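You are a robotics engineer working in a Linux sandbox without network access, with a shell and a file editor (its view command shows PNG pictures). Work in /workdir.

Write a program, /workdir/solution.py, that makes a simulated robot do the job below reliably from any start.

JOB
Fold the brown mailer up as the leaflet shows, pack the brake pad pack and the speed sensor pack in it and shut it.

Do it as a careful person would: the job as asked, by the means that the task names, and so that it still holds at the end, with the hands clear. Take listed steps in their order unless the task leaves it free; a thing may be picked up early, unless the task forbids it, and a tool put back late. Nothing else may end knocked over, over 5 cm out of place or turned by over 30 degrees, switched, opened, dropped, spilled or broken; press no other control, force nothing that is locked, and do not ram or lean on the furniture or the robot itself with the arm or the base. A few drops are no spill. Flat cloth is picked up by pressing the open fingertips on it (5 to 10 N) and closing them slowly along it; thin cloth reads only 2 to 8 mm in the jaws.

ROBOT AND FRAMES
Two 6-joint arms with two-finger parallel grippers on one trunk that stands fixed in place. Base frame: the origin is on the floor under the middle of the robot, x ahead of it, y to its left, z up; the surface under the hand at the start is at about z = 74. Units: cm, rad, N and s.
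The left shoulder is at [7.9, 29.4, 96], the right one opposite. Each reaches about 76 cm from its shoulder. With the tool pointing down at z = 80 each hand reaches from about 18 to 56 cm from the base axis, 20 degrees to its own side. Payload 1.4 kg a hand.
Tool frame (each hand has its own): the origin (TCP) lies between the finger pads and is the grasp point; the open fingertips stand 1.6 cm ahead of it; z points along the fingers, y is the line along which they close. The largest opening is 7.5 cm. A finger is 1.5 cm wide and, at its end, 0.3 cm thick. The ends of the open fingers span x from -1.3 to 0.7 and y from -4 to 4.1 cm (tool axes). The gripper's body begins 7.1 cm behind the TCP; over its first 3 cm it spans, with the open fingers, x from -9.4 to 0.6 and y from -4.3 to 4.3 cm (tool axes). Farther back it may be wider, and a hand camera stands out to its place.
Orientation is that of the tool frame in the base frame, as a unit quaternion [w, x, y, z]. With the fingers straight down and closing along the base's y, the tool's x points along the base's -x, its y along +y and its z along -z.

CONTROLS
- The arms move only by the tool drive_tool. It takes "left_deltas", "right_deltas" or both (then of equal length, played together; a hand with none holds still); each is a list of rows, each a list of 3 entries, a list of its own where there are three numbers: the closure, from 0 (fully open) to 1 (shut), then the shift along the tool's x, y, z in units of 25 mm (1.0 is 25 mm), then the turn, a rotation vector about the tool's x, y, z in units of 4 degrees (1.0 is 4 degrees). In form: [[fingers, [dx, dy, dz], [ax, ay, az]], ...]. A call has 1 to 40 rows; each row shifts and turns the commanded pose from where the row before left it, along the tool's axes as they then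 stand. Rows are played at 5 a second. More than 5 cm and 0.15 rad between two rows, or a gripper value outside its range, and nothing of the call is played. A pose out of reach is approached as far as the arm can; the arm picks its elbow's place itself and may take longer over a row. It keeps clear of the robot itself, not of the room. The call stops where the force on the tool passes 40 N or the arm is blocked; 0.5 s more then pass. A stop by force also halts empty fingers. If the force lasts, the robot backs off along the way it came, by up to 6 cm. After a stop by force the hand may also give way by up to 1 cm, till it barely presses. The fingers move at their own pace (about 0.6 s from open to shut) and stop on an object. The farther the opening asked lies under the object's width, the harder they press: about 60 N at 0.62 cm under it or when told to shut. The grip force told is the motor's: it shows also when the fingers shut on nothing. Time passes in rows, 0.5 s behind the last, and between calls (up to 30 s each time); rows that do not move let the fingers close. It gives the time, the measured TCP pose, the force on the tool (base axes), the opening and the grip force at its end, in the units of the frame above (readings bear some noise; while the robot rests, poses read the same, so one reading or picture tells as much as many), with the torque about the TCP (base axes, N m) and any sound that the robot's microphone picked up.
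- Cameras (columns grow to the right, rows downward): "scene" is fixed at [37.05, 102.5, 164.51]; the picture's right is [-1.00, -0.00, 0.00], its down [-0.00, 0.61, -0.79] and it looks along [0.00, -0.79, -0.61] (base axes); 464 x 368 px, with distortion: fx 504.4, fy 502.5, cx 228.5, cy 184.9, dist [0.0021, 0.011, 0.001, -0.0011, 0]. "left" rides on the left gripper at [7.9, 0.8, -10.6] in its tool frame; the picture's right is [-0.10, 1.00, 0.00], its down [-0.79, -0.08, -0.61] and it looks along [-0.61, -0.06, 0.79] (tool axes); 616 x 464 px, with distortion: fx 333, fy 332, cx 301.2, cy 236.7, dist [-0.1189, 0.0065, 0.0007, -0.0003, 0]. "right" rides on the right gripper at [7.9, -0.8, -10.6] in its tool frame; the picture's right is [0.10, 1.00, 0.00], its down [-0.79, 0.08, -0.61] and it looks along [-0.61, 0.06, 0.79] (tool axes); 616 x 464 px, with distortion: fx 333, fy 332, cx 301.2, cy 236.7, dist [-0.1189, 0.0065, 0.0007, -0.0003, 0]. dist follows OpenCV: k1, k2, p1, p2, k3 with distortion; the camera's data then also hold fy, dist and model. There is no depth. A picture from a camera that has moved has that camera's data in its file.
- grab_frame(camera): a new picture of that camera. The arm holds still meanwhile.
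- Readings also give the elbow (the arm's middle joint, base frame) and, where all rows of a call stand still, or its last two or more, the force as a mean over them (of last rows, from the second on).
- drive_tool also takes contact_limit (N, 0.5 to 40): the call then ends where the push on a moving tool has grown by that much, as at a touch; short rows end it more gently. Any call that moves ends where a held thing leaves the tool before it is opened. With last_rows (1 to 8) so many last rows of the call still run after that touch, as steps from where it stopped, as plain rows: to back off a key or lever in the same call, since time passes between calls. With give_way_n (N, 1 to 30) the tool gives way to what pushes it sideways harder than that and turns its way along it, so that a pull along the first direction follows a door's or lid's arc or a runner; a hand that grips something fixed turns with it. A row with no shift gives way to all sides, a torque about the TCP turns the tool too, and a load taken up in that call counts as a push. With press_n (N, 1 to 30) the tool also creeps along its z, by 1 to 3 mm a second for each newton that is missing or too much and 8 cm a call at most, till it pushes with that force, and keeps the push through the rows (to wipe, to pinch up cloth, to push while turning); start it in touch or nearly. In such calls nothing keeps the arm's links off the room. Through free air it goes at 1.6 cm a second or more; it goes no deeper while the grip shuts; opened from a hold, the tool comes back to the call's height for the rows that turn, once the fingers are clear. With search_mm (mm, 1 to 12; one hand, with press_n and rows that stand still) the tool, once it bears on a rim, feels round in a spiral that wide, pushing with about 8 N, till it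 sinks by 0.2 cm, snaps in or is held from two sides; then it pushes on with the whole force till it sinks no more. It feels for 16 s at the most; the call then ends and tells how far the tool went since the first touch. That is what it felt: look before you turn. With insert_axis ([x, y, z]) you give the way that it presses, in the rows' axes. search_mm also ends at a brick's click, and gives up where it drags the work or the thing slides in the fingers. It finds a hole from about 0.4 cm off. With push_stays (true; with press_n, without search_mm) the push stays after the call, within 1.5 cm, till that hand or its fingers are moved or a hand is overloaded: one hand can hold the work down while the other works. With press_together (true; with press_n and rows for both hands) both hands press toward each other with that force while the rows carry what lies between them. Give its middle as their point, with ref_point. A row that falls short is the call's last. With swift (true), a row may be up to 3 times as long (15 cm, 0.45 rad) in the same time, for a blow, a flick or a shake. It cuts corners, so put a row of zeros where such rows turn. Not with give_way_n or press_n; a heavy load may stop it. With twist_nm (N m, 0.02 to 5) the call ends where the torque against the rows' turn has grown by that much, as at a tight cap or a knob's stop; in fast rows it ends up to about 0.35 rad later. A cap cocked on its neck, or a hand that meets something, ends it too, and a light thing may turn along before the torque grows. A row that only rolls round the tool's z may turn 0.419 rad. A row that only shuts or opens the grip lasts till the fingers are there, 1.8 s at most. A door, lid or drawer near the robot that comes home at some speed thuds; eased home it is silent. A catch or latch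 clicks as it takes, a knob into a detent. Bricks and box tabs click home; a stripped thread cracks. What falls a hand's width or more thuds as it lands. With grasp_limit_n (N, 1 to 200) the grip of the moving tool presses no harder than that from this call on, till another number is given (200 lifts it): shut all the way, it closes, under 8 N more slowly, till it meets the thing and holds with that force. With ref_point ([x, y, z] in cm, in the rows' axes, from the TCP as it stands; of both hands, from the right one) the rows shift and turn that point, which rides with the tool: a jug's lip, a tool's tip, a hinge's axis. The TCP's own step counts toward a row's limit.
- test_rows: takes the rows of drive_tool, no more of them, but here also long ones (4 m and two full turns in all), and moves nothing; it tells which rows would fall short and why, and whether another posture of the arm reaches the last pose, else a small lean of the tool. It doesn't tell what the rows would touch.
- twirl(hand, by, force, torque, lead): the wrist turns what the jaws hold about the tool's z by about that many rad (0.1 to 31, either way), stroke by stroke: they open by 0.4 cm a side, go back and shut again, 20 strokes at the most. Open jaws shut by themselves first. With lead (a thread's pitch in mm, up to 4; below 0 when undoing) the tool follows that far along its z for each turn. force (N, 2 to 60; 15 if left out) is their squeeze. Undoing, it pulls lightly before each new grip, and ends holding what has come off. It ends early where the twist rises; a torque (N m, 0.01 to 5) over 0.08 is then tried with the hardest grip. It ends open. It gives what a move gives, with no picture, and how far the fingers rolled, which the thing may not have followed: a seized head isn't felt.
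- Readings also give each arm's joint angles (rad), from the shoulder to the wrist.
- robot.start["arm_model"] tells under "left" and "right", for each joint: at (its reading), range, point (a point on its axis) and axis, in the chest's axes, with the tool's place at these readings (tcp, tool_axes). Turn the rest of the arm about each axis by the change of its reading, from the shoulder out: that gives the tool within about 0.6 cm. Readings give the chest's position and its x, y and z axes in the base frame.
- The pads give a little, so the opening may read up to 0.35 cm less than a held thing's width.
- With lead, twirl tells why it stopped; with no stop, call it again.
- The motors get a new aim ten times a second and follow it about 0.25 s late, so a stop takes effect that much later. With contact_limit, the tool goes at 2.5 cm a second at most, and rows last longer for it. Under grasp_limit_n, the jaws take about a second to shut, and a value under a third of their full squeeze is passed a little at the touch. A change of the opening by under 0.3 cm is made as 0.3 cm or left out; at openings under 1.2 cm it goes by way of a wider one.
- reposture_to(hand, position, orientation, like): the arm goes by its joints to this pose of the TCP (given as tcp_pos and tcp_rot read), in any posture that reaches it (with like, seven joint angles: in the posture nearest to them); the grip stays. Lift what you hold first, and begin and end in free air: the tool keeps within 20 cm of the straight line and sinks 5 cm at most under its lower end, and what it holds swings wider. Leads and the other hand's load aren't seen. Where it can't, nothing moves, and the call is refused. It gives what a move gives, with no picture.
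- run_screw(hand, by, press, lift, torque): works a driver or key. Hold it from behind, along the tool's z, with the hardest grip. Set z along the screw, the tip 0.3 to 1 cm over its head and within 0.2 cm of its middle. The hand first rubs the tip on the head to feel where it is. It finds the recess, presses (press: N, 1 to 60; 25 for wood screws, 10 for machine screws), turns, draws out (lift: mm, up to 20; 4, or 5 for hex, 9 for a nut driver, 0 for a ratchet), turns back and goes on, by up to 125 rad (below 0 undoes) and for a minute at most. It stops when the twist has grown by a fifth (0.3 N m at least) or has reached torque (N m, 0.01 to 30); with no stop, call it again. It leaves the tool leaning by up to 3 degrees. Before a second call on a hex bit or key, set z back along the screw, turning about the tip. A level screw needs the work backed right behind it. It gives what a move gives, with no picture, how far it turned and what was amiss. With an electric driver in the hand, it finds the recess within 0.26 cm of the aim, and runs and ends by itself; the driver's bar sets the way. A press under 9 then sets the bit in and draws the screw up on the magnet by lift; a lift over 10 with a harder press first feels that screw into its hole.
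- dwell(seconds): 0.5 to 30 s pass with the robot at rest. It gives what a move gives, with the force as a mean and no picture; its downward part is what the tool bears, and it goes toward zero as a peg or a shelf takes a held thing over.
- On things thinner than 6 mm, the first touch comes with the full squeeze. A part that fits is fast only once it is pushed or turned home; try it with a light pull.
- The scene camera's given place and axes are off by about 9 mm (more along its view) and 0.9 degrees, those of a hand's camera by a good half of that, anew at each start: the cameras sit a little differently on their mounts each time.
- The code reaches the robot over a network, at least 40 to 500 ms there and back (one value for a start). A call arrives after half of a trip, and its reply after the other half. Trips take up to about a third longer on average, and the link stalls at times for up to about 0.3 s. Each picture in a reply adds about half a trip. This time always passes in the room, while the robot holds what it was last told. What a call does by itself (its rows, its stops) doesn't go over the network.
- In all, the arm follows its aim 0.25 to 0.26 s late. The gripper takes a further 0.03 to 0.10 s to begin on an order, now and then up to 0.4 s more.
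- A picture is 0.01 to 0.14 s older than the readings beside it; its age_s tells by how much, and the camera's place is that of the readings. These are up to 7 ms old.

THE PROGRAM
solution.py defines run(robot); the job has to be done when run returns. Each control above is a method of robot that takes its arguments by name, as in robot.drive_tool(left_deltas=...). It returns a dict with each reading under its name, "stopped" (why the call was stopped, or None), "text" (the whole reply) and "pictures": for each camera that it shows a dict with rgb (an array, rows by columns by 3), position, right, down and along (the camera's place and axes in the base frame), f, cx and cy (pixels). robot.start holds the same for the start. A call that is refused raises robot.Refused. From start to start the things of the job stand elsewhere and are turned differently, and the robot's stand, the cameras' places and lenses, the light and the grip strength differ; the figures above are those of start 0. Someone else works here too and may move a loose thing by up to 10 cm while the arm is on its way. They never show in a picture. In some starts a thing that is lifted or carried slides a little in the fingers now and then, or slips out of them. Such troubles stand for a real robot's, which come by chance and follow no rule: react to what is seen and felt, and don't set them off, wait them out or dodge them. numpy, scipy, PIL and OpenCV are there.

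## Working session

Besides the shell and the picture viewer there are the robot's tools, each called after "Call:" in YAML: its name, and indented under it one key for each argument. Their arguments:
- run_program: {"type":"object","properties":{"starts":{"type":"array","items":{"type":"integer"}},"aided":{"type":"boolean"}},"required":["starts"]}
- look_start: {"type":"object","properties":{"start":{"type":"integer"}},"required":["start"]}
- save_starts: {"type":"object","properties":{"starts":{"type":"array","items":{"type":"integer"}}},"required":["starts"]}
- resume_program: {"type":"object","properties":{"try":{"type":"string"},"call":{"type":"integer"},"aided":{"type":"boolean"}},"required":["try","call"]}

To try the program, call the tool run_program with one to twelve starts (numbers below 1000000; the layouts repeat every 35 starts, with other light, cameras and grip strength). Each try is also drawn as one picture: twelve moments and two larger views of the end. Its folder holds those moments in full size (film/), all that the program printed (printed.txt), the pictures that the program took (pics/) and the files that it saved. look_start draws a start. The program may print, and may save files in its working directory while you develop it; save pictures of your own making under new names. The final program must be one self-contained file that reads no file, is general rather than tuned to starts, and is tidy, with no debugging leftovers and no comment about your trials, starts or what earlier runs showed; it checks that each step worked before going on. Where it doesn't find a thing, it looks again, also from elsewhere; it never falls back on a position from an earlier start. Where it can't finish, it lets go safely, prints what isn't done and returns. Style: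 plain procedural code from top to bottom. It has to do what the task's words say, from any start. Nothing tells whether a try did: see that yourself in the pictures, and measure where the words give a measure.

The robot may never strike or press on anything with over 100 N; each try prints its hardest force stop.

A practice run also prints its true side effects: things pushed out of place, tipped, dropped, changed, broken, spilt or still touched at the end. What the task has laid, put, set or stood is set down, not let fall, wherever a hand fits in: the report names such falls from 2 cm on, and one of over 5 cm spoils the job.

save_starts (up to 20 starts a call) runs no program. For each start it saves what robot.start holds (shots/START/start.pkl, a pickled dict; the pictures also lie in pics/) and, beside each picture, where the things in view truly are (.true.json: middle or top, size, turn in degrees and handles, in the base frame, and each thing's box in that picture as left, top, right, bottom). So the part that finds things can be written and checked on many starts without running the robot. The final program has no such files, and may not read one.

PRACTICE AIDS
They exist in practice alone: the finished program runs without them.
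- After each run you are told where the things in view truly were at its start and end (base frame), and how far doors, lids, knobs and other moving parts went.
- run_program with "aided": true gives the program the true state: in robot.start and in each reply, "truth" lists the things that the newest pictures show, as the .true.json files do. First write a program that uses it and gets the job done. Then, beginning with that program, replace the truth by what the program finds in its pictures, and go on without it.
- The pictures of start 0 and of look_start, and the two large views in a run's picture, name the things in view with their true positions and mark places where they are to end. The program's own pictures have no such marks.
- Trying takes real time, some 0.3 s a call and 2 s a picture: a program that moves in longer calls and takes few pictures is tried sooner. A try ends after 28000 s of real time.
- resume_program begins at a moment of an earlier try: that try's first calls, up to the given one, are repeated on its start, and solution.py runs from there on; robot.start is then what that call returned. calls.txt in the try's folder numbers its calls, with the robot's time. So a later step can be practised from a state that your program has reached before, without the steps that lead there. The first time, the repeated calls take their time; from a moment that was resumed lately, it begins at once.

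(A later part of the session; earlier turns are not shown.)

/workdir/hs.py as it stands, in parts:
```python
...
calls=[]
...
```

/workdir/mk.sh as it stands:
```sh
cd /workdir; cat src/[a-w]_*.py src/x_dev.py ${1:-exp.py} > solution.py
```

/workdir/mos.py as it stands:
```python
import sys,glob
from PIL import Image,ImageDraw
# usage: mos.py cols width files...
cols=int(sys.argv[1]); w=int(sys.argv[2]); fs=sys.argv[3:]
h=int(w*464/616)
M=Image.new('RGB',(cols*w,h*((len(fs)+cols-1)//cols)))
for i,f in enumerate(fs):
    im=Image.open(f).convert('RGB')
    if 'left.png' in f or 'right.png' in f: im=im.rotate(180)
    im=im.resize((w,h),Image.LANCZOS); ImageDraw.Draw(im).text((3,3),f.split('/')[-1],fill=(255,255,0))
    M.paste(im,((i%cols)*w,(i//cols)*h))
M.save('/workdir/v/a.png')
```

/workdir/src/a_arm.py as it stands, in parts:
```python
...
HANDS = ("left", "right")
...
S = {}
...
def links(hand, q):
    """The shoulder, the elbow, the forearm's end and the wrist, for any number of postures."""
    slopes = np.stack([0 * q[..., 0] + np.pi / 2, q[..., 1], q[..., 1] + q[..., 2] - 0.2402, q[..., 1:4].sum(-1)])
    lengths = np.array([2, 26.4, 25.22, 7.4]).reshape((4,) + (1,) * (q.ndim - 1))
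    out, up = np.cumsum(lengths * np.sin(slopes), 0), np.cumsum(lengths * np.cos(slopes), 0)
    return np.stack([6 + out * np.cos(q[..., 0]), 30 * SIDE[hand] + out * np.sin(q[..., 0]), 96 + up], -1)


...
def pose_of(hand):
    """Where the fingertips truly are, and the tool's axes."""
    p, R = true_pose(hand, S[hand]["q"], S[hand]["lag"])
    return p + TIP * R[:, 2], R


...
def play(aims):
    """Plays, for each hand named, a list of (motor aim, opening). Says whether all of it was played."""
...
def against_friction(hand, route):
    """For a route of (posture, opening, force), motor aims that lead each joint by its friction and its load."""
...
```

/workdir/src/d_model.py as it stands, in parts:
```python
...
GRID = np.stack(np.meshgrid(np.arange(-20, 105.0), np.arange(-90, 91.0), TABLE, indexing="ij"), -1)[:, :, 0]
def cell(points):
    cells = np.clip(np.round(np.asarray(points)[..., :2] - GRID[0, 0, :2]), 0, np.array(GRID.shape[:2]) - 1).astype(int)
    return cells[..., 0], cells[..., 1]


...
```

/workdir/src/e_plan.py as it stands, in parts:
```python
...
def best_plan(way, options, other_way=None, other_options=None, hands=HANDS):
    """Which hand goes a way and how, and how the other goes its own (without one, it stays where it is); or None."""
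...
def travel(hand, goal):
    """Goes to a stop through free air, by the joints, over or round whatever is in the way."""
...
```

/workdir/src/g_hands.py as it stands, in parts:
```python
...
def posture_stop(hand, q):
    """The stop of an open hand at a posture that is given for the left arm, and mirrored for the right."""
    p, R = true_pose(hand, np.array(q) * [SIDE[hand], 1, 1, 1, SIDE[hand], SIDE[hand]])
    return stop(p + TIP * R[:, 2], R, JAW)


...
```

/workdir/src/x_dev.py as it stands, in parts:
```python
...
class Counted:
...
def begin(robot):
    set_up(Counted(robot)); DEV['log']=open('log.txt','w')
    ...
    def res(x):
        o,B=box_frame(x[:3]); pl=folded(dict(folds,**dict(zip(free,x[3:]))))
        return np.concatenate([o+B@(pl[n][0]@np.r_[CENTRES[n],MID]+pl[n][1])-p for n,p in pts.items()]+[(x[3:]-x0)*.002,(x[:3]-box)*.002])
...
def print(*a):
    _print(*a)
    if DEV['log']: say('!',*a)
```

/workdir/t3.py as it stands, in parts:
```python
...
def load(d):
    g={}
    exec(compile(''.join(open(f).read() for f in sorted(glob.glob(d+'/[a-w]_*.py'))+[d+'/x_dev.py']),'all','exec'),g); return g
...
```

View /workdir/v/a.png

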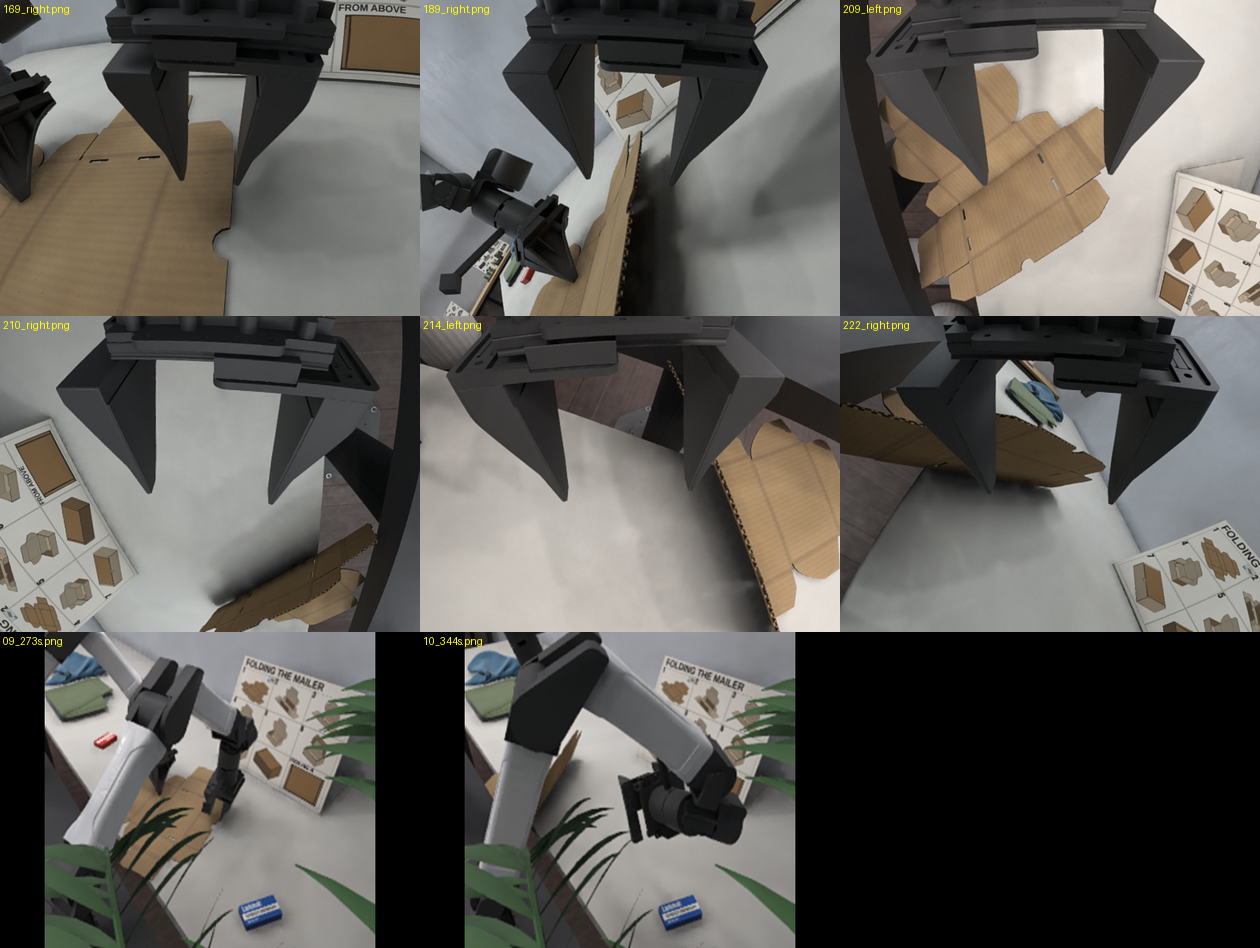

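Call:
resume_program:
  try: "140_start1017"
  call: 171
  aided: false

```text
start 1017: the program ran to its end; ended at 320 s after 0 calls; force stops 0; side effects: mailer front is still touched; picture: runs/142_start1017/film.png
truly, at the start (base frame, cm): brown mailer middle [52.5, -7.0, 74.1], turned 73.0 degrees; brake pad pack middle [43.0, 28.3, 74.8], turned -77.0 degrees; brown mailer inside top [52.1, -6.9, 74.3], turned 73.0 degrees; speed sensor pack middle [32.5, -28.8, 74.8], turned -44.0 degrees; brown mailer left lid wing middle [33.1, -11.8, 74.1], turned to 0.0 degrees (shut 90.0, open 0.0); brown mailer right lid wing middle [39.3, 7.9, 74.1], turned to 0.0 degrees (shut 90.0, open 0.0); brown mailer tuck flap middle [28.6, 0.4, 74.1], turned to -0.0 degrees (shut 90.0, open 0.0); brown mailer left back ear middle [41.0, -15.5, 74.1], turned to 0.0 degrees (shut 90.0, open 0.0); brown mailer lid middle [36.3, -2.0, 74.1], turned to -0.0 degrees (shut 90.0, open 0.0); brown mailer back wall middle [44.3, -4.5, 74.1], turned to -0.0 degrees (shut 90.0, open 0.0); brown mailer right back ear middle [47.9, 6.4, 74.1], turned to 0.0 degrees (shut 90.0, open 0.0); brown mailer left outer wall middle [48.8, -18.7, 74.1], turned to -0.0 degrees (shut 90.0, open 0.0); brown mailer left wall top middle [47.8, -21.8, 74.1], turned to 0.0 degrees (shut 90.0, open 0.0); brown mailer left inner wall middle [46.9, -24.8, 74.1], turned to 0.0 degrees (shut 90.0, open 0.0); brown mailer right outer wall middle [56.1, 4.7, 74.1], turned to -0.0 degrees (shut 90.0, open 0.0); brown mailer right wall top middle [57.1, 7.7, 74.1], turned to 0.0 degrees (shut 90.0, open 0.0)
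truly, at the end (base frame, cm): brown mailer middle [37.9, 2.1, 78.6], turned 28.0 degrees; brake pad pack middle [39.6, 42.0, 74.8], turned -161.0 degrees; brown mailer inside top [38.0, 2.0, 78.2], turned 28.0 degrees; speed sensor pack middle [40.0, -41.7, 74.8], turned -19.0 degrees; brown mailer front wall middle [35.7, 6.4, 85.6], turned to -10.4 degrees (shut 90.0, open 0.0); brown mailer left front ear middle [25.6, 1.0, 85.5], turned to 0.0 degrees (shut 90.0, open 0.0); brown mailer right front ear middle [45.9, 11.6, 85.5], turned to 0.0 degrees (shut 90.0, open 0.0); brown mailer lid middle [34.3, 9.0, 74.2], turned to 0.5 degrees (shut 90.0, open 0.0); brown mailer back wall middle [38.2, 1.6, 74.2], turned to 127.6 degrees (shut 90.0, open 0.0); brown mailer left outer wall middle [27.1, -3.6, 78.7], turned to -0.4 degrees (shut 90.0, open 0.0); brown mailer right outer wall middle [48.8, 7.8, 78.6], turned to -0.3 degrees (shut 90.0, open 0.0); brown mailer left lid wing middle [25.1, 4.3, 74.2], turned to 0.7 degrees (shut 90.0, open 0.0); brown mailer tuck flap middle [30.6, 16.1, 74.2], turned to 0.1 degrees (shut 90.0, open 0.0); brown mailer right lid wing middle [43.4, 13.9, 74.2], turned to 0.6 degrees (shut 90.0, open 0.0); brown mailer left wall top middle [24.2, -5.1, 78.7], turned to 0.2 degrees (shut 90.0, open 0.0); brown mailer right back ear middle [48.5, 6.8, 74.2], turned to 1.1 degrees (shut 90.0, open 0.0)
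truly, parts that move: brown mailer left lid wing turns from 90 (shut) to 0 (open) degrees: 0 at the start, 0 to 0.7 on the way, 0.7 at the end; brown mailer right lid wing turns from 90 (shut) to 0 (open) degrees: 0 at the start, 0 to 0.6 on the way, 0.6 at the end; brown mailer tuck flap turns from 90 (shut) to 0 (open) degrees: -0 at the start, -0 to 0.1 on the way, 0.1 at the end; brown mailer left back ear turns from 90 (shut) to 0 (open) degrees: 0 at the start, 0 to 0 on the way, 0 at the end; brown mailer lid turns from 90 (shut) to 0 (open) degrees: -0 at the start, -0 to 0.5 on the way, 0.5 at the end; brown mailer back wall turns from 90 (shut) to 0 (open) degrees: -0 at the start, -0 to 127.6 on the way, 127.6 at the end; brown mailer right back ear turns from 90 (shut) to 0 (open) degrees: 0 at the start, 0 to 1.3 on the way, 1.1 at the end; brown mailer left outer wall turns from 90 (shut) to 0 (open) degrees: -0 at the start, -0.4 to 1.2 on the way, -0.4 at the end
t: 320.4
left_tcp_pos: [37.86, 23.43, 99.92]
left_tcp_rot: [0.322, 0.636, -0.59, 0.38]
left_wrist_force: [7.2, 4.7, -0.8]
left_ft_torque: [0.05, -0.1, -0.08]
left_opening: 7.46
left_finger_force: 0.1
left_joint angles: [-0.318, 0.332, 0.0, 1.862, 1.271, 0.56, 1.148]
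left_elbow: [16.09, 33.31, 121.01]
right_tcp_pos: [34.84, 6.88, 86.23]
right_tcp_rot: [0.225, -0.247, 0.927, -0.171]
right_wrist_force: [-3.4, -1.2, 9.2]
right_ft_torque: [0.11, -0.26, 0.25]
right_opening: 0.22
right_finger_force: 54.8
right_joint angles: [1.059, 0.937, 0.0, 0.977, 1.15, 2.14, 0.517]
right_elbow: [17.4, -9.69, 111.61]
right hand out of reach, approached as far as the arm can: row 8 (row 8: the arm would meet the other arm; short by 1.0 cm and 0.087 rad)
right joints allow a turn about the tool's z of: [1.396, 0.0]
chest position: [0.01, 0.02, 95.98]
chest axes: [[1.0, 0.0, 0.0001], [0.0, 1.0, 0.0], [-0.0001, 0.0, 1.0]]
stops so far: 1, the hardest at 40 N
```

```bash
cd /workdir && sed -n 130,310p src/k_fold.py; cat src/l_lid.py
```

```text
    way += [pushing("front", spot, 150, 5, step=0.8, exact=0.2, mend=2.5), pushing("front", spot, 150, 5, pause=2)]
    way += [pushing("front", spot, a) for a in (135, 115, 98, 84)]
    way.append(stop(way[-1]["tip"] + 5 * out + 2 * UP, folds={"front": 85}))
    spots = [(side * x, y, 0, abs(x - 12) / 30) for x in (8, 12, 14, 17) for y in (0, 3.5)]
    under = [dict(s, under=["base"] + [panel + mark for panel in ("outer", "top", "inner") for mark in "+-"]) for s in way]
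    plan = choose([dict(s, sway=0.0) for s in way], pokes(-out, range(-60, 61, 20), (25, 35, 45, 55), 40), holding_way(under), holds(spots))
    press(plan["other"], 22)
    follow(plan, way)
    S["folds"].update({"front": 85, "front ear+": -8, "front ear-": -8})
    let_go(plan["other"]["hand"])


# ---------------------------------------------------------------- the ears and the side walls

UPRIGHT = 88.0


def hold_stop(front=UPRIGHT, down=12.0, **more):
    return over_front(front, 0, force=-down * UP, **more)


def release():
    """The hand that holds the front wall lets it spring back gently and goes away."""
    hold = S.pop("hold", None)
    if hold:
        rest = hold["rest"]
        go(hold, [hold_stop(rest + 2, 0), over_front(rest + 2, 0, opening=4, pause=0.2), over_front(rest, 6, opening=4)])
        S["folds"]["front"] = rest
    withdraw()


def while_held(way, options, side):
    """Plans a way for one hand while the other holds the front wall upright, and has it take that hold."""
    hold, holding = S.get("hold"), [dict(hold_stop(), folds=s.get("folds", {})) for s in way]
    plan = hold and best_plan(way, options, holding, [(hold["axes"], 0, hold["shift"])], hands=[OTHER[hold["hand"]]])
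    if plan and plan["score"] > 0.15:
        dev_plan(plan)
        return plan
    release()
    rest = S["folds"]["front"]
    choices = shifted(grips([0, 1], range(-40, 41, 10), -25 * side), [(-side * x, 0, 0, (6 - x) / 20) for x in (6, 3)])
    plan = choose(way, options, holding + gripping_front(), choices)
    follow(plan["other"], gripping_front() + [hold_stop(rest), hold_stop()])
    S["hold"] = dict(plan["other"], rest=rest)
    S["folds"]["front"] = UPRIGHT
    return plan


def fold_ear(name):
    """A fingertip pushes an ear round into the box, so far that it springs back square."""
    side, end = (1 if "+" in name else -1), (1 if "back" in name else -1)
    now, spot = S["folds"][name], [12.6 * side, end * (8.5 + np.clip((65 - S["folds"][name.split()[0]]) / 18, 0, 1.2))]

    def at(angle, force=0.0, **more):
        s = pushing(name, spot, angle, force * (0.3 + angle / 230))
        return dict(s, R=turn("z", -side * end * 0.25 * (angle - 90)), **more)

    behind, away = at(now - 38, folds={}, touch=()), np.array([side, 0.4 * end, 0.7])
    way = [dict(behind, tip=behind["tip"] + d * away) for d in (6, 3, 0)] + [at(a, 2.2 + 0.4 * end) for a in np.linspace(now + 10, 160 + 4 * end, 7)]
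    way[3]["grip"] = way[4]["grip"] = (name,)
    way[-1]["pause"] = 2.0
    way += [at(125), at(100), at(78, folds={name: 90})]
    way.append(dict(way[-1], tip=way[-1]["tip"] + [5 * side, 0, 4]))
    follow(while_held(way, pokes([-side, 0], range(-50, 51, 10), (25, 35, 45, 55), 40, 15), side), way)
    S["folds"][name] = 90


def flap_stop(side, x, z, tilt, opening, angles, push=(0, 0), **more):
    """A stop, by its outer fingertip, of a hand that leans out over a side flap and closes across it."""
    R, names = turn("y", tilt * side), [name + MARK[side] for name in ("outer", "top", "inner")]
    folds = dict(zip(names, angles))
    for ear in ("front ear" + MARK[side], "back ear" + MARK[side]):
        folds[ear] = max(S["folds"][ear], angles[0])
        if angles[0] > 80:
            names.append(ear)
    return stop([x * side, 0, z] - R[:, 0] * side * opening / 2, R, opening, [push[0] * side, 0, push[1]], folds=folds, grip=names, **more)


def raise_side(side):
    """The box is lifted for a finger to get under a side flap, which it then swings up."""
    def wedge(x, z, angle, force=0.0, **more):
        a = np.radians(angle)
        return flap_stop(side, x, z, 52, 0, (angle, 0, 0), push=(-force * np.sin(a), force * np.cos(a)), **more)

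    under = [wedge(26, 4, 0), wedge(23, 1.2, 0), wedge(18.8, 1.2, 0, exact=0.3)]
    swing = [wedge(*at, step=1) for at in ((17, 3.2, 35, 2), (14.5, 4, 52, 3), (12, 4.4, 66, 4))]
    swing += [wedge(10.2, 4.6, 83, 5, step=1, pause=2), wedge(12, 4.4, 66), wedge(15, 4, 52), wedge(23, 5, 50)]
    plan = while_held(under + swing, straddles([1, 0, 0], range(-40, 41, 10)), side)
    follow(plan, under[:2])
    go(S["hold"], [hold_stop(down=0), hold_stop(down=0, box=np.r_[S["box"], 4.5])])
    go(plan, under[2:])
    go(S["hold"], [hold_stop(down=0, exact=0.15), hold_stop()])
    go(plan, swing)
    S["folds"]["outer" + MARK[side]] = 45


def on_ear(side, back, out=0.0, down=0.0, **more):
    name = "back ear" + MARK[side]
    return riding(name, [side * (11.2 + out), 7.9 + out, MID], {"back": back}, force=[0, 0, -down, 0, -0.035 * side * down, 0],
                  grip=(name,), sway=0.03, **more)


def on_wall(side, out=0.0, down=0.0, **more):
    names = [name + MARK[side] for name in ("outer", "top", "inner", "front ear", "back ear")]
    return stop([8.98 * side, -0.5 * out, 3 + out], force=[0, 0, -down, 0, -0.02 * side * down, 0], grip=names, sway=0.03, **more)


def rolled(side):
    return S["folds"]["top" + MARK[side]] + S["folds"]["inner" + MARK[side]] > 165 and S["folds"]["outer" + MARK[side]] > 83


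def squeezing(side, z, opening, down=0.0):
    return flap_stop(side, 9.4, z, 0, opening, (90, 85, 95), push=(-1.5, -down), step=0.3, pause=0.4, near=3.0)


def leading(side, angle, opening, push=0.0):
    """The inner fingertip stays on one spot of a side flap while it swings up."""
    a, tilt = np.radians(angle), np.radians(58)
    x, z = 9.45 + 9.8 * np.cos(a) + opening * np.cos(tilt), 9.8 * np.sin(a) - opening * np.sin(tilt)
    folds = [max(angle + 8, S["folds"]["outer" + MARK[side]])] + [S["folds"][name + MARK[side]] for name in ("top", "inner")]
    return flap_stop(side, x, z, 58, opening, folds, push=(-push, 0), step=0.8)


def seat_tabs(plan, side):
    """The rolled wall is stroked downward under a light pinch, until its tabs click into their slots."""
    for gap, first in ((1.0, 1.0), (0.92, 0.5), (0.9, 0.9), (1.0, 0.5), (0.85, 0.85), (0.95, 0.95)):
        for way in ([(3.0, first, 0)], [(0.9, gap, 4)], [(0.9, gap, 8)], [(1.1, gap, 0), (1.1, 1.4, 0), (3.0, 1.4, 0)]):
            if not S["clicks"]:
                go(plan, [squeezing(side, *at) for at in way])
    let_go(plan["hand"], 3.0)


def astride_wall():
    return shifted(straddles([1, 0, 0], range(-45, 46, 5), 40), [(0, y, 0, (0.5 - y) / 15) for y in (0.5, 0, -1)])


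def steady_across(side, way, options):
    """Plans a way at one side wall while the other hand holds the box by the far side, and has it take that hold."""
    back = S["folds"]["back"]
    if rolled(-side):
        reach = [on_wall(-side, 6, opening=4), on_wall(-side, opening=4, exact=0.15), on_wall(-side, rows=4, pause=0.2)]
        held, choices = [on_wall(-side, down=14)] * 2, astride_wall()
    else:
        reach = [on_ear(-side, back, 5.5, opening=3), on_ear(-side, back, opening=3, exact=0.15), on_ear(-side, back, rows=4, pause=0.2)]
        held = [on_ear(-side, angle, down=down) for angle, down in ((back, 6), (max(back, 79), 12), (87, 12))]
        choices = shifted(grips([0, -1], [side * p for p in range(25, 61, 5)], side * 30), [(0, 0, 0, 0)])
    plan = choose([dict(s, folds=dict(s["folds"], back=max(back, 88))) for s in way], options, held[-1:] * len(way) + reach, choices)
    follow(plan["other"], reach + held[:-1])
    S["folds"].update(held[-2].get("folds", {}))
    return plan, held[-1:]


def roll_side(side):
    """One finger pushes the outer wall upright while the other takes the inner wall over its top and down."""
    release()
    flap = [name + MARK[side] for name in ("outer", "top", "inner")]
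    if rolled(side):
        lead = [flap_stop(side, 11.1, z, 0, 4.5, (90, 85, 95), exact=exact) for z, exact in ((9, 0), (7, 0.2))]
        roll = [flap_stop(side, 11.1, 3.0, 0, 4.5, (90, 85, 95), step=1, near=2.0)]
    else:
        first = leading(side, S["folds"][flap[0]] - 17, 2.0)
        lead = [dict(first, tip=first["tip"] + [6 * side, 0, 2]), first]
        lead += [leading(side, *at) for at in ((45, 4, 0.5), (60, 5.5, 1), (75, 6.6, 1.5), (88, 7.2, 2)) if at[0] > S["folds"][flap[0]] - 10]
        roll = [flap_stop(side, x, z, tilt, w, angles, push=(-f, -d), step=0.8, exact=0.3, mend=2.0, near=3.0) for x, z, tilt, w, angles, f, d in (
            (11.3, 3.3, 58, 7, (90, 20, 12), 1, 0), (9.7, 3.0, 57, 6.5, (90, 35, 20), 1.5, 0.5), (9.6, 3.0, 45, 5.8, (90, 60, 20), 2, 1),
            (9.6, 3.0, 32, 5.1, (90, 85, 20), 2.5, 1), (9.55, 2.8, 16, 4.3, (90, 95, 35), 2.5, 1), (9.5, 2.3, 2, 3.3, (90, 95, 55), 2.5, 1))]
    plan, upright = steady_across(side, lead + roll + [squeezing(side, 1.5, 1.7, 12)], astride_wall())
    follow(plan, lead)
    go(plan["other"], upright)
    go(plan, roll)
    S["clicks"] = 0
    go(plan, [squeezing(side, z, w, down) for z, w, down in ((2.4, 2.5, 0), (2.7, 1.9, -2), (3.0, 1.4, -3))])
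    seat_tabs(plan, side)
    let_go(plan["other"]["hand"], 3.5)
    S["folds"].update(zip(flap, (90, 82, 98) if S["clicks"] else (55, 50, 40)), back=87)


# ---------------------------------------------------------------- the lid

PALM = 8.7
PINCHED = 132


def while_steadied(side, way, options):
    """One hand takes the front wall on one side, slides the box home and holds it down, while the other goes a way."""
    home, holder, reach = S["home"], "right" if side > 0 else "left", [dict(s, sway=0.0) for s in gripping_front(1)]
    held = over_front(S["folds"]["front"], 1, force=-12 * UP, box=home, sway=0.0)
    choices = shifted(grips([0, 1], range(-60, 61, 10), 25 * side), [(side * x, 0, 0, 0) for x in (2, 4, 6)])
    plan = choose([dict(s, box=home) for s in way], options, [held] * len(way) + reach, choices, hands=[OTHER[holder]])
    follow(plan["other"], reach)
    S["box"] = home.copy()
    go(plan["other"], [dict(held, force=held["force"] / 6, exact=0.3), held])
    follow(plan, way)
    let_go(holder, 3.5)


def at_wing(side, angle, opening, lid=0.0, push=0.0, out=0.0, **more):
    """The stop of a hand that has one fingertip on a wing's outer face and the other behind the lid."""
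    name = "wing" + MARK[side]
    x, _, z = on_panel(name, [11.6 * side, 0, 0], dict(FLAT, **{name: angle}))
    folds = {name: np.clip(angle, S["folds"][name] * (angle < 90), 172), "lid": S["folds"]["lid"] + lid}
    force = push * np.array([-side * np.sin(np.radians(angle)), -np.cos(np.radians(angle)), 0])
    return riding("lid", [x + side * out, 17.0, z - opening / 2], folds, opening=opening, force=force, grip=(name, "lid"), sway=0.03, **more)


def fold_wing(side):
    """A wing is swept round and pinched nearly flat on the lid, so that it springs back square."""
    name = "wing" + MARK[side]
    now = S["folds"][name]
    behind = [dict(at_wing(side, now - 30, 3.0, out=out, exact=0.3 * (out == 0)), grip=()) for out in (6, 0)]
    stiff = max(1 - now / 80, 0) * (1, 0.75, 1.2)[S["attempt"] % 3]
    sweep = [at_wing(side, angle, opening, stiff * lid, stiff * push, step=0.6, exact=0.25, mend=2.5) for angle, opening, lid, push in (
        (20, 3, 11, 1), (38, 3.6, 15, 1.3), (56, 4.4, 14, 1.5), (80, 5.2, 7, 2), (105, 5.2, 0, 3), (130, 4.2, 0, 3)) if angle > now + 5]
    pinch = [at_wing(side, 148, 2.2, step=0.6), at_wing(side, 161, 1.35 if now < 70 else 1.2, step=0.6, pause=3)]
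    leave = [at_wing(side, a, w, step=1) for a, w in ((140, 3.6), (110, 5.2), (85, 5.2))] + [at_wing(side, 85, 5.2, out=5)]
    leave = [dict(s, folds={name: max(s["folds"][name], 96)}) for s in leave]
    options = shifted(grips([-side, 0], [side * p for p in range(5, 71, 5)], 35 * side), [(0, 0, 0, 0), (0, -1.2, 0, 0.3)])
    while_steadied(-side, behind + sweep + pinch + leave, options)
    S["folds"][name] = 95


def crease_tuck():
    """The tuck is gripped and bent forward as far as the wrist goes."""
    def at(tuck, out=0.0, **more):
        return riding("tuck", [0, 23.9 + out, MID], {"tuck": tuck}, force=[0, (tuck - now) / 50, 0], grip=("tuck", "lid"), sway=0.03, **more)

    now = S["folds"]["tuck"]
    way = [at(now, 6, opening=4), at(now, opening=4, exact=0.2), at(now, rows=4, pause=0.2)] + [at(a) for a in np.linspace(now, 78, 5)[1:]]
    way += [dict(s, force=np.zeros(6)) for s in (at(42), at(42, opening=4, pause=0.2), at(42, 6, opening=4))]
    while_steadied(1 if S["home"][1] > 0 else -1, way, shifted(grips([0, -1], range(-60, 61, 10)), [(x, 0, 0, abs(x) / 30) for x in (-4, 0, 4)]))
    S["folds"]["tuck"] = 38


def palm_tuck():
    """The open hand comes down over the lid, and its palm presses the tuck's edge down."""
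    def at(tuck, lean, force=0.0, up=0.0, **more):
        folds, R = {"tuck": tuck, "lid": 0.0}, turn("x", lean)
        edge = on_panel("tuck", [0, 27.5, 0], dict(S["folds"], **folds))
        return stop(edge + R @ [0, 1.7, up - PALM], R, JAW, -force * R[:, 2], 0.8, folds=folds, clasp=("tuck", "lid"), sway=0.03, **more)

    now = S["folds"]["tuck"]
    way = [at(now, 32, up=PALM + 1), at(now, 20, up=4.5), at(now, 12, up=1, exact=0.3)]
    way += [at(*a) for a in ((60, 14, 2), (80, 24, 3.8), (100, 29, 4.2)) if a[0] > now]
    way += [at(119, 29, 8, pause=1), at(95, 27, 2), at(68, 20, up=0.5), at(68, 32, up=PALM + 1)]
    follow(choose(way, shifted(straddles([0, 1, 0], [0]), [(x, 0, 0, abs(x) / 30) for x in range(-8, 9, 2)])), way)
    S["folds"]["tuck"] = 63


def over_lid(name, spot, lid, tuck, lean, gape, force=0.0, **more):
    """The stop of a hand that straddles the crease between lid and tuck, with one fingertip on one of them, so far from that crease."""
    R, way = turn("x", lean), 1 if name == "tuck" else -1
    tip = on_panel(name, [0, 22.43 + way * spot, 0], dict(S["folds"], lid=lid, tuck=tuck)) + way * gape / 2 * R[:, 1]
    return stop(tip, R, gape, -force * R[:, 2], folds={"lid": lid, "tuck": tuck}, grip=("lid", "tuck"), sway=0.0, **dict(dict(step=0.8), **more))


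def swing_lid():
    """The lid and the tuck are pinched to a V and swung down until the tuck is in the box; one finger then presses the lid home."""
    now, tuck = S["folds"]["lid"], S["folds"]["tuck"]
    lid, first = max(now, 14), over_lid("tuck", 3.0, now, tuck, max(now - 3, 11), 4.6)
    way = [dict(first, tip=first["tip"] + up * first["R"][:, 2], exact=exact) for up, exact in ((4, 0), (0.6, 0.2))]
    way += [over_lid("tuck", 3.0, (now + lid) / 2, (tuck + 117) / 2, lid - 3, 4.6, 1.6), over_lid("tuck", 3.0, lid, 117, lid - 3, 4.2, 3.2, exact=0.2, mend=2),
            over_lid("tuck", 2.9, lid, PINCHED, lid - 3, 2.7, 3, step=0.4, exact=0.2, mend=2)]
    way += [over_lid("tuck", 2.9, a, PINCHED, a - 8 - a / 12, 2.7, 1, exact=0.3, mend=2) for a in (30, 44, 56, 66, 74) if a > lid + 6]
    way += [over_lid("lid", 2.0, *at, step=0.3, exact=0.25) for at in ((77, 118, 46, 2.8, 1), (78, 102, 31, 3.0, 2), (80, 100, 18, 4.5, 3))]
    way += [over_lid("lid", 2.2, *at, step=0.3) for at in ((84, 100, 11, 6.5, 5), (90, 95, 6, 6.5, 8))]
    way += [over_lid("lid", 2.2, 91, 95, 6, 6.5, 14, pause=7.0), over_lid("lid", 2.2, 88, 95, 6, 6.5, step=0.3)]
    way.append(dict(way[-1], tip=way[-1]["tip"] + 7 * UP, step=1.5))
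    follow(choose(way, shifted(straddles([0, 1, 0], range(-30, 31, 10)), [(x, 0, 0, abs(x) / 20) for x in (-2, 0, 2)])), way)
    S["folds"].update(lid=90, tuck=90)


def lid_gape(view):
    """The angle of the dark wedge that shows between a side wall and a lid that is not quite down."""
    def light(x, y, z):
        points = np.stack(np.broadcast_arrays(np.sign(to_mailer(view["p"])[0]) * x, y, z), -1)
        return sample(view["light"], project(view, origin + points @ B.T))

    (origin, B), y, z = box_frame(S["box"]), np.linspace(-4.2, 4.2, 9)[:, None], np.arange(5.5, 9, 0.05)
    dark = light(8.3, y, z) < (np.median(light(3, y, 6 + 0 * z)) + np.median(light(9.6, y, z - 4.5))) / 2
    return -np.degrees(np.polyfit(y[:, 0], 0.05 * dark.sum(1), 1)[0])


def lid_is_shut():
    return S["folds"]["lid"] > 76 and np.mean([lid_gape(look(hand)) for hand in HANDS]) < 0.3


def press_lid():
    """A closed hand presses the lid home."""
    def at(lid, force=0.0, up=0.0, **more):
        folds = {"lid": lid, "tuck": 100}
        return stop(on_panel("lid", [0, 20.6, -0.3], dict(S["folds"], **folds)) + up * UP, force=-force * UP, folds=folds,
                    touch=("lid", "tuck"), sway=0.0, **more)

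    now = min(S["folds"]["lid"], 80)
    way = [at(now, up=4), at(now, up=0.7, exact=0.3), at(82, 3, step=0.5), at(89, 6, step=0.3), at(91, 14, pause=20), at(88, step=0.3),
           at(now, up=4, step=0.6)]
    follow(choose(way, pokes([0, 1], (-60, -30, 0, 30, 60), (0, 15, 30), 10)), way)
    S["folds"].update(lid=90, tuck=90)
```

```bash
cd /workdir && sed -n 1,85p src/h_find.py; cat hs.py; grep -n "withdraw(" src/*.py
```

```text
# ---------------------------------------------------------------- finding things

def from_above(views):
    """Maps of the table's plane: light, yellow, red, card, and whether it was seen."""
    total = np.zeros((5,) + GRID.shape[:2])
    for view in views:
        uv, rays = project(view, GRID), GRID - view["p"]
        ahead = rays @ view["R"][:, 2] > 0.55 * np.linalg.norm(rays, axis=-1)
        weight = ahead * (sample(view["clear"], uv) > 0.99) * (40 / np.linalg.norm(rays, axis=-1)) ** 6
        total += weight * np.array([sample(view[layer], uv) for layer in ("light", "yellow", "red", "card")] + [1 + 0 * weight])
    return total / (total[4] + 1e-9)


def look_round(headings):
    """Views from high up; each hand turns outward through some headings for as long as it sees the table go on.

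    An arm that has leaves close by on its outer side swings no farther out from then on.
    """
    def high(hand, heading, pitch):
        swing = min(heading, heading if heading > 0.9 else 0.25, S[hand]["outmost"])
        return posture_stop(hand, [swing, -0.2 * pitch, 1.68 - 0.6 * pitch, 1.46 - 0.2 * pitch, pitch * np.sin(heading - swing), heading - swing])

    for hand in sorted(HANDS, key=lambda hand: SIDE[hand] * pose_of(hand)[0][1]):
        travel(hand, high(hand, headings[0], 0))
    views = []
    for hand in HANDS:
        for k, heading in enumerate(headings):
            ahead = ([6, 30] + np.outer(range(25, 50), [np.cos(0.85 * heading), np.sin(0.85 * heading)])) * [1, SIDE[hand]]
            light, _, _, _, seen = from_above(views)
            if k and np.mean(((light > -0.9) * seen)[cell(ahead)]) < 0.25 or heading > S[hand]["outmost"] + 1.5:
                break
            for pitch in (0.36, 0) if k % 2 else (0, 0.36):
                travel(hand, high(hand, heading, pitch))
                views.append(look(hand))
                leaves = (views[-1]["red"] < -0.18) & (views[-1]["yellow"] > 0.15)
                if leaves[:, ::-SIDE[hand]][:, :200].mean() > 0.012:
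                    S[hand]["outmost"] = min(heading, S[hand]["outmost"])
    return [developed(view) for view in views]


def find_blank(views):
    """The pose at which the flat blank's shape covers the most card, and how well it matches there."""
    _, _, _, card, seen = from_above(views)
    votes, found = (np.clip(4 * card - 2, -1, 1) * seen).astype(np.float32), []
    for heading in range(-180, 180, 4):
        shape = np.zeros((260, 260), np.float32)
        for panel in PANELS.values():
            corners = panel["corners"] @ turn("z", heading)[:2, :2].T
            cv2.fillPoly(shape, [(4 * corners[:, ::-1] + 130).astype(np.int32)], 1)
        shape = cv2.resize(shape, (65, 65), interpolation=cv2.INTER_AREA)
        match = cv2.filter2D(votes, -1, shape, borderType=cv2.BORDER_CONSTANT) / shape.sum()
        found.append((match.max(), *GRID.reshape(-1, 3)[match.argmax(), :2], heading))
    return np.array(max(found)[1:]), max(found)[0]


def map_table(views):
    """Notes how far each place is inside the table's edge, and how far from things that are no part of the job."""
    light, yellow, red, _, seen = from_above(views)
    blank = np.min([gap for _, gap in gaps_to_card(to_mailer(GRID), FLAT)], 0) < 2.5
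    plain = (light > -0.5) & (seen > 0.5) & (np.hypot(yellow, red) < 0.09)
    S["inside"] = -distance_out(hull_of(largest(opened(plain | blank & (yellow > 0.2), 5))))
    foreign = opened(~blank & (yellow > 0.12) & (yellow > red), 2)
    count, labels = cv2.connectedComponents(grown(foreign, 13).astype(np.uint8))
    things = [hull_of(foreign & (labels == k)) for k in range(1, count) if foreign[labels == k].sum() > 40]
    S["apart"] = distance_out(np.any(things + [0 * blank], 0)) - 4


def sight_pack(name, view, floor=TABLE, held=False):
    """A pack's pose from the outline of its colour in a view, with by how many cm that misses. One that is held may hang askew."""
    pixels = np.argwhere(view["paints"][name])[:, ::-1]
    if len(pixels) < 40:
        return {"miss": 99}
    places = on_level(view, pixels, floor + 1.5)
    near = (np.linalg.norm(places - view["p"], axis=1) < 90) & ((S["inside"][cell(places)] > -12) | held)
    near &= near.any() and np.linalg.norm(places - np.median(places[near], 0), axis=1) < 9
    if near.sum() < 40:
        return {"miss": 99}
    ways, pixels = np.array([np.cos(np.arange(24) * np.pi / 12), np.sin(np.arange(24) * np.pi / 12)]), pixels[near]
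    extent, middle = (pixels @ ways).max(0) - 0.4, places[near].mean(0)
    pixel, sights = np.linalg.norm(middle - view["p"]) / view["f"], []
    # Where a wall of the mailer ends the outline, the pack may go on behind it.
    rays = rays_through(view, pixels[(pixels @ ways).argmax(0)] + ways.T * 0.6 / pixel) @ view["R"].T
    cut = np.abs(view["p"][2] + rays[:, 2] * first_hits(view["p"], rays, *placed(S["box"], S["folds"]))[1] - floor - 6) < 2
exec(open('/workdir/off.py').read())
import sys,inspect,itertools
from multiprocessing import Pool
def say(*a): pass
calls=[]
def choose(way,options,other_way=None,other_options=None,hands=HANDS):
    names=[f.function for f in inspect.stack()]; name=[n for n in names if n in('overbend_front','fold_ear','raise_side','roll_side','crease_tuck','palm_tuck','fold_wing','swing_lid')]
    if name: calls.append((name[0],way,options,other_way,other_options,hands,dict(S['folds'])))
    return _choose(way,options,other_way,other_options,hands)
_bp=best_plan
def while_held(way,options,side,_w=while_held):
    release(); return _w(way,options,side)
layout(0)
for st in STAGES[:-1]: st()
swing_lid()
def at_home(a):
    home,lim=np.array(a[:3],float),a[3]
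    S['box']=home; S['packs']={}; S['apart']=np.full(GRID.shape[:2],99.); S['right']['outmost']=-lim-.12; S['attempt']=0; out=[]
    withdraw_q={'left':[.45,.36,1.85,1.29,-1.03,1.1],'right':[1.0,-.3,1.5,1.3,0,0]}
    for h in HANDS: S[h]['q']=np.array(withdraw_q[h])
    for name,way,options,ow,oo,hands,folds in calls:
        S['folds']=folds; w=[st and [dict(s,box=np.r_[home,s['box'][3:]]) if 'box' in s else s for s in st] for st in (way,ow)]
        p=best_plan(w[0],options,w[1],oo,hands); out.append(p['score'] if p else 0)
    return a,out
if __name__=='__main__':
    print([c[0] for c in calls])
    todo=list(itertools.product(*[eval(a) for a in sys.argv[1:5]]))
    with Pool(2) as p:
        for a,out in p.imap(at_home,todo): print(a,''.join('.' if s<=0 else '%d'%min(9,int(s*10)) for s in out),flush=True)
src/g_hands.py:15:def withdraw(hands=HANDS):
src/g_hands.py:43:        withdraw([OTHER[hand]])
src/g_hands.py:52:    withdraw()
src/g_hands.py:109:    withdraw(free_hands())
src/h_find.py:119:    withdraw()
src/i_packs.py:176:    withdraw()
src/k_fold.py:84:    withdraw([OTHER[hand]])
src/k_fold.py:158:    withdraw()
src/m_job.py:29:    withdraw()
src/x_dev.py:125:    withdraw()
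```

```bash
cd /workdir && time python3 hs.py "[40,44,48]" "[12,18,24,30]" "[-70,-85,-100,-115]" "[0.68]"
```

```text
['overbend_front', 'fold_ear', 'fold_ear', 'fold_ear', 'fold_ear', 'raise_side', 'raise_side', 'roll_side', 'roll_side', 'crease_tuck', 'palm_tuck', 'fold_wing', 'fold_wing', 'swing_lid']
(40, 12, -70, 0.68) 3..805....96.4
(40, 12, -85, 0.68) 2..789..7.99.4
(40, 12, -100, 0.68) 7.0.99..7.91.4
(40, 12, -115, 0.68) 7...92..619..4
(40, 18, -70, 0.68) 3..609....98.4
(40, 18, -85, 0.68) 6.1789..5194.4
(40, 18, -100, 0.68) 7.2.99..929..4
(40, 18, -115, 0.68) 9...90..749..4
(40, 24, -70, 0.68) 7.15.9....99.4
(40, 24, -85, 0.68) 8.3299..5.91.4
(40, 24, -100, 0.68) 9.5.9234869..2
(40, 24, -115, 0.68) 9...9.2..09..4
(40, 30, -70, 0.68) 5.4.....0.92.4
(40, 30, -85, 0.68) 9.8.99..4.9..2
(40, 30, -100, 0.68) 9.1.9.8..29..4
(40, 30, -115, 0.68) 9...0.6...9.34
(44, 12, -70, 0.68) 9..649..4.94.4
(44, 12, -85, 0.68) 3..799..9.98.4
(44, 12, -100, 0.68) 5.0.99..9.9..4
(44, 12, -115, 0.68) 8.2.92..8.9..4
(44, 18, -70, 0.68) 7..779..4.95.4
(44, 18, -85, 0.68) 4.1199..9.93.4
(44, 18, -100, 0.68) 5.2.99..909..4
(44, 18, -115, 0.68) 9.2.9.4..29..4
(44, 24, -70, 0.68) 7.1889..9.97.4
(44, 24, -85, 0.68) 5.3.99..9.9..4
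(44, 24, -100, 0.68) 9.6.9210829..4
(44, 24, -115, 0.68) 9.0.9.8..09..4
(44, 30, -70, 0.68) 5.1.....6.90.4
(44, 30, -85, 0.68) 5.6.......9..4
(44, 30, -100, 0.68) 9.6...5...9..4
(44, 30, -115, 0.68) 9.....9...9..4
(48, 12, -70, 0.68) 5..446..1.93.3
(48, 12, -85, 0.68) 5...77..7.92.3
(48, 12, -100, 0.68) 3...99..9.9..4
(48, 12, -115, 0.68) 7.1.9...3.9..3
(48, 18, -70, 0.68) 7..255..7.92.3
(48, 18, -85, 0.68) 4...99..9.9..4
(48, 18, -100, 0.68) 6.1.92..9.9..4
(48, 18, -115, 0.68) 9.3.8.34..9..4
(48, 24, -70, 0.68) 5.......9.90.4
(48, 24, -85, 0.68) 4.1.99..9.9..4
(48, 24, -100, 0.68) 7.6.9...1.9..4
(48, 24, -115, 0.68) 9.5.8.8..09..4
(48, 30, -70, 0.68) 6.........9..4
(48, 30, -85, 0.68) 2.4.......9..4
(48, 30, -100, 0.68) 7.6...3...9..4
(48, 30, -115, 0.68) 9.0...9...9..4
real	3m1.187s
user	5m17.060s
sys	0m17.672s
```

```bash
cd /workdir && ls runs | grep -E "start(13|26|33)$"; ls shots/13/pics shots/33/pics shots/26/pics; python3 mos.py 3 464 shots/13/pics/*scene.png shots/26/pics/*scene.png shots/33/pics/*scene.png shots/13/pics/*right.png shots/26/pics/*right.png shots/33/pics/*right.png
```

```text
070_start13
113_start13
125_start13
128_start13
129_start13
130_start13
131_start13
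132_start26
134_start13
134_start26
135_start13
135_start26
138_start33
shots/13/pics:
000_left.json
000_left.png
000_left.true.json
000_right.json
000_right.png
000_right.true.json
000_scene.json
000_scene.png
000_scene.true.json

shots/26/pics:
000_left.json
000_left.png
000_left.true.json
000_right.json
000_right.png
000_right.true.json
000_scene.json
000_scene.png
000_scene.true.json

shots/33/pics:
000_left.json
000_left.png
000_left.true.json
000_right.json
000_right.png
000_right.true.json
000_scene.json
000_scene.png
000_scene.true.json
```

View /workdir/v/a.png

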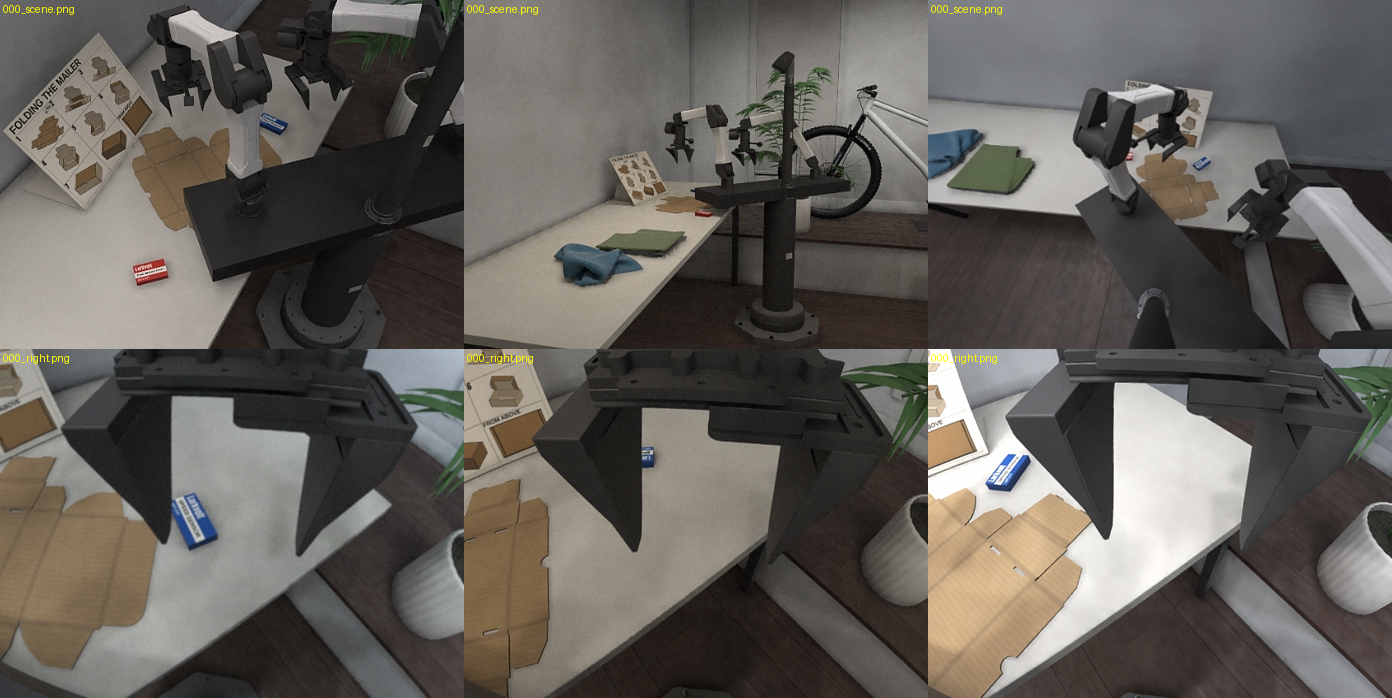

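```bash
cd /workdir && cat > hs2.py <<'E'
exec(open('/workdir/hs.py').read().split("def at_home")[0])
pick=eval(sys.argv[5])
M=pickle.load(open('/workdir/maps/13.pkl','rb'))
def at_home(a):
    home,lim=np.array(a[:3],float),a[3]
    S['box']=home; S['packs']={}; S['apart']=np.full(GRID.shape[:2],99.); S['right']['outmost']=-lim-.12; S['attempt']=0; out=[]
    withdraw_q={'left':[.45,.36,1.85,1.29,-1.03,1.1],'right':[1.0,-.3,1.5,1.3,0,0]}
    for h in HANDS: S[h]['q']=np.array(withdraw_q[h])
    for k in pick:
        name,way,options,ow,oo,hands,folds=calls[k]
        S['folds']=folds; w=[st and [dict(s,box=np.r_[home,s['box'][3:]]) if 'box' in s else s for s in st] for st in (way,ow)]
        p=best_plan(w[0],options,w[1],oo,HANDS); out.append((p['score'],p['hand']) if p else (0,''))
    return a,out
if __name__=='__main__':
    X,Y,H,L=[eval(a) for a in sys.argv[1:5]]
    todo=list(itertools.product(X,Y,H,L))
    with Pool(2) as p: res=dict(p.map(at_home,todo,8))
    for j,k in enumerate(pick):
        print(calls[k][0],k,'columns: y',Y,'within: x',X)
        for h in H:
            row=' | '.join(' '.join((lambda s:'..' if s[0]<=0 else s[1][0]+'%d'%min(9,int(s[0]*10)))(res[x,y,h,L[0]][j]) for x in X) for y in Y)
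            if set(row)-set('. |'): print('%5d'%h,row)
    print('inside',[[int(M[0][cell(np.array([x,y]))]) for x in X] for y in Y]); print('apart',[[int(M[1][cell(np.array([x,y]))]) for x in X] for y in Y])
E
time python3 hs2.py "[32,37,42,47]" "[10,18,26,34]" "list(range(-180,180,20))" "[0.68]" "[1,6,7,12]"
```

```text
fold_ear 1 columns: y [10, 18, 26, 34] within: x [32, 37, 42, 47]
 -160 .. .. .. r2 | .. .. .. r4 | .. .. r0 r7 | .. .. .. r8
 -140 .. .. .. .. | .. .. .. .. | .. .. r0 r0 | .. .. r3 r3
 -120 .. .. .. .. | .. .. .. .. | .. .. .. .. | r0 r0 r0 ..
 -100 .. .. .. .. | .. .. .. .. | .. .. .. .. | r0 .. .. ..
   40 l5 .. .. .. | l3 .. .. .. | .. .. .. .. | .. .. .. ..
   60 l8 l4 .. .. | l9 l8 l3 .. | l5 l1 .. .. | l1 .. .. ..
   80 l3 l3 .. .. | l3 l7 l0 .. | l8 .. .. .. | .. .. .. ..
raise_side 6 columns: y [10, 18, 26, 34] within: x [32, 37, 42, 47]
 -120 .. .. .. r0 | .. .. .. r7 | .. .. r3 r9 | .. .. r7 r9
 -100 .. .. .. .. | .. r1 .. .. | .. r6 r3 r0 | r1 r9 r8 r6
  -80 .. .. .. .. | .. .. .. .. | .. .. .. .. | r1 r0 .. ..
   60 l9 l2 .. .. | l2 .. .. .. | .. .. .. .. | .. .. .. ..
   80 l9 l3 .. .. | l7 l1 l0 .. | .. .. .. .. | .. .. .. ..
  100 l6 l0 .. .. | l1 .. .. .. | .. .. .. .. | .. .. .. ..
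roll_side 7 columns: y [10, 18, 26, 34] within: x [32, 37, 42, 47]
 -120 .. .. .. .. | .. .. .. r0 | .. .. .. .. | .. .. .. ..
 -100 .. .. .. .. | .. .. .. .. | .. .. r1 .. | .. .. .. ..
fold_wing 12 columns: y [10, 18, 26, 34] within: x [32, 37, 42, 47]
 -160 .. .. .. .. | .. .. .. r2 | .. .. .. r5 | .. .. .. r5
 -140 .. .. .. .. | .. .. .. r2 | .. .. r8 r8 | .. .. r5 r5
 -120 .. .. .. .. | .. .. .. .. | r1 r7 r0 .. | r5 r5 r5 r4
 -100 .. .. .. .. | .. .. .. .. | .. .. .. .. | r5 r0 .. ..
   60 l3 l1 .. .. | l1 .. .. .. | .. .. .. .. | .. .. .. ..
   80 l8 l6 .. .. | l7 l4 l0 .. | l0 l1 .. .. | .. .. .. ..
  100 .. l0 .. .. | .. l2 .. .. | .. l0 .. .. | .. .. .. ..
inside [[11, 14, 18, 21], [16, 20, 23, 27], [21, 25, 29, 32], [27, 30, 34, 37]]
apart [[34, 31, 28, 25], [32, 29, 26, 24], [26, 23, 20, 17], [21, 17, 14, 10]]
real	1m15.438s
user	2m10.778s
sys	0m0.763s
```

```bash
cd /workdir && cat > exp.py <<'E'
def run(robot):
    begin(robot)
    travel('left',posture_stop('left',[0.6,-0.07,1.46,1.39,0,0]))
    h='right'; S[h]['outmost']=-.8
    for q in ([0.1,1.5,1.4],[0.5,1.55,1.05],[0.8,1.2,1.1],[1.0,0.8,1.3],[1.2,0.5,1.4],[1.15,0.75,0.4]):
        q=np.r_[1.1,q,0,0]
        play({h:against_friction(h,[(a,7.5,np.zeros(6)) for a in np.linspace(S[h]['q'],np.r_[1.1,S[h]['q'][1:]],6)[1:]])})
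        play({h:against_friction(h,[(a,7.5,np.zeros(6)) for a in np.linspace(S[h]['q'],q,8)[1:]])})
        aim=S[h]['aim'].copy(); out=[]
        for a in np.arange(1.05,0.1,-0.04):
            aim[0]=a; ok=play({h:[(aim.copy(),7.5)]})
            if S[h]['q'][0]-a>.03 or not ok: break
        L=links(h,S[h]['q']); print('%.2f'%S[h]['q'][0],(S[h]['q']-aim).round(3).tolist(),'elbow',L[1],'fore',L[2],'tip',pose_of(h)[0],S['reply'][h+'_wrist_force'],S['reply'][h+'_ft_torque'])
    play({h:against_friction(h,[(a,7.5,np.zeros(6)) for a in np.linspace(S[h]['q'],np.r_[1.1,S[h]['q'][1:]],6)[1:]])})
E
sh mk.sh
```

```text
(no output)
```

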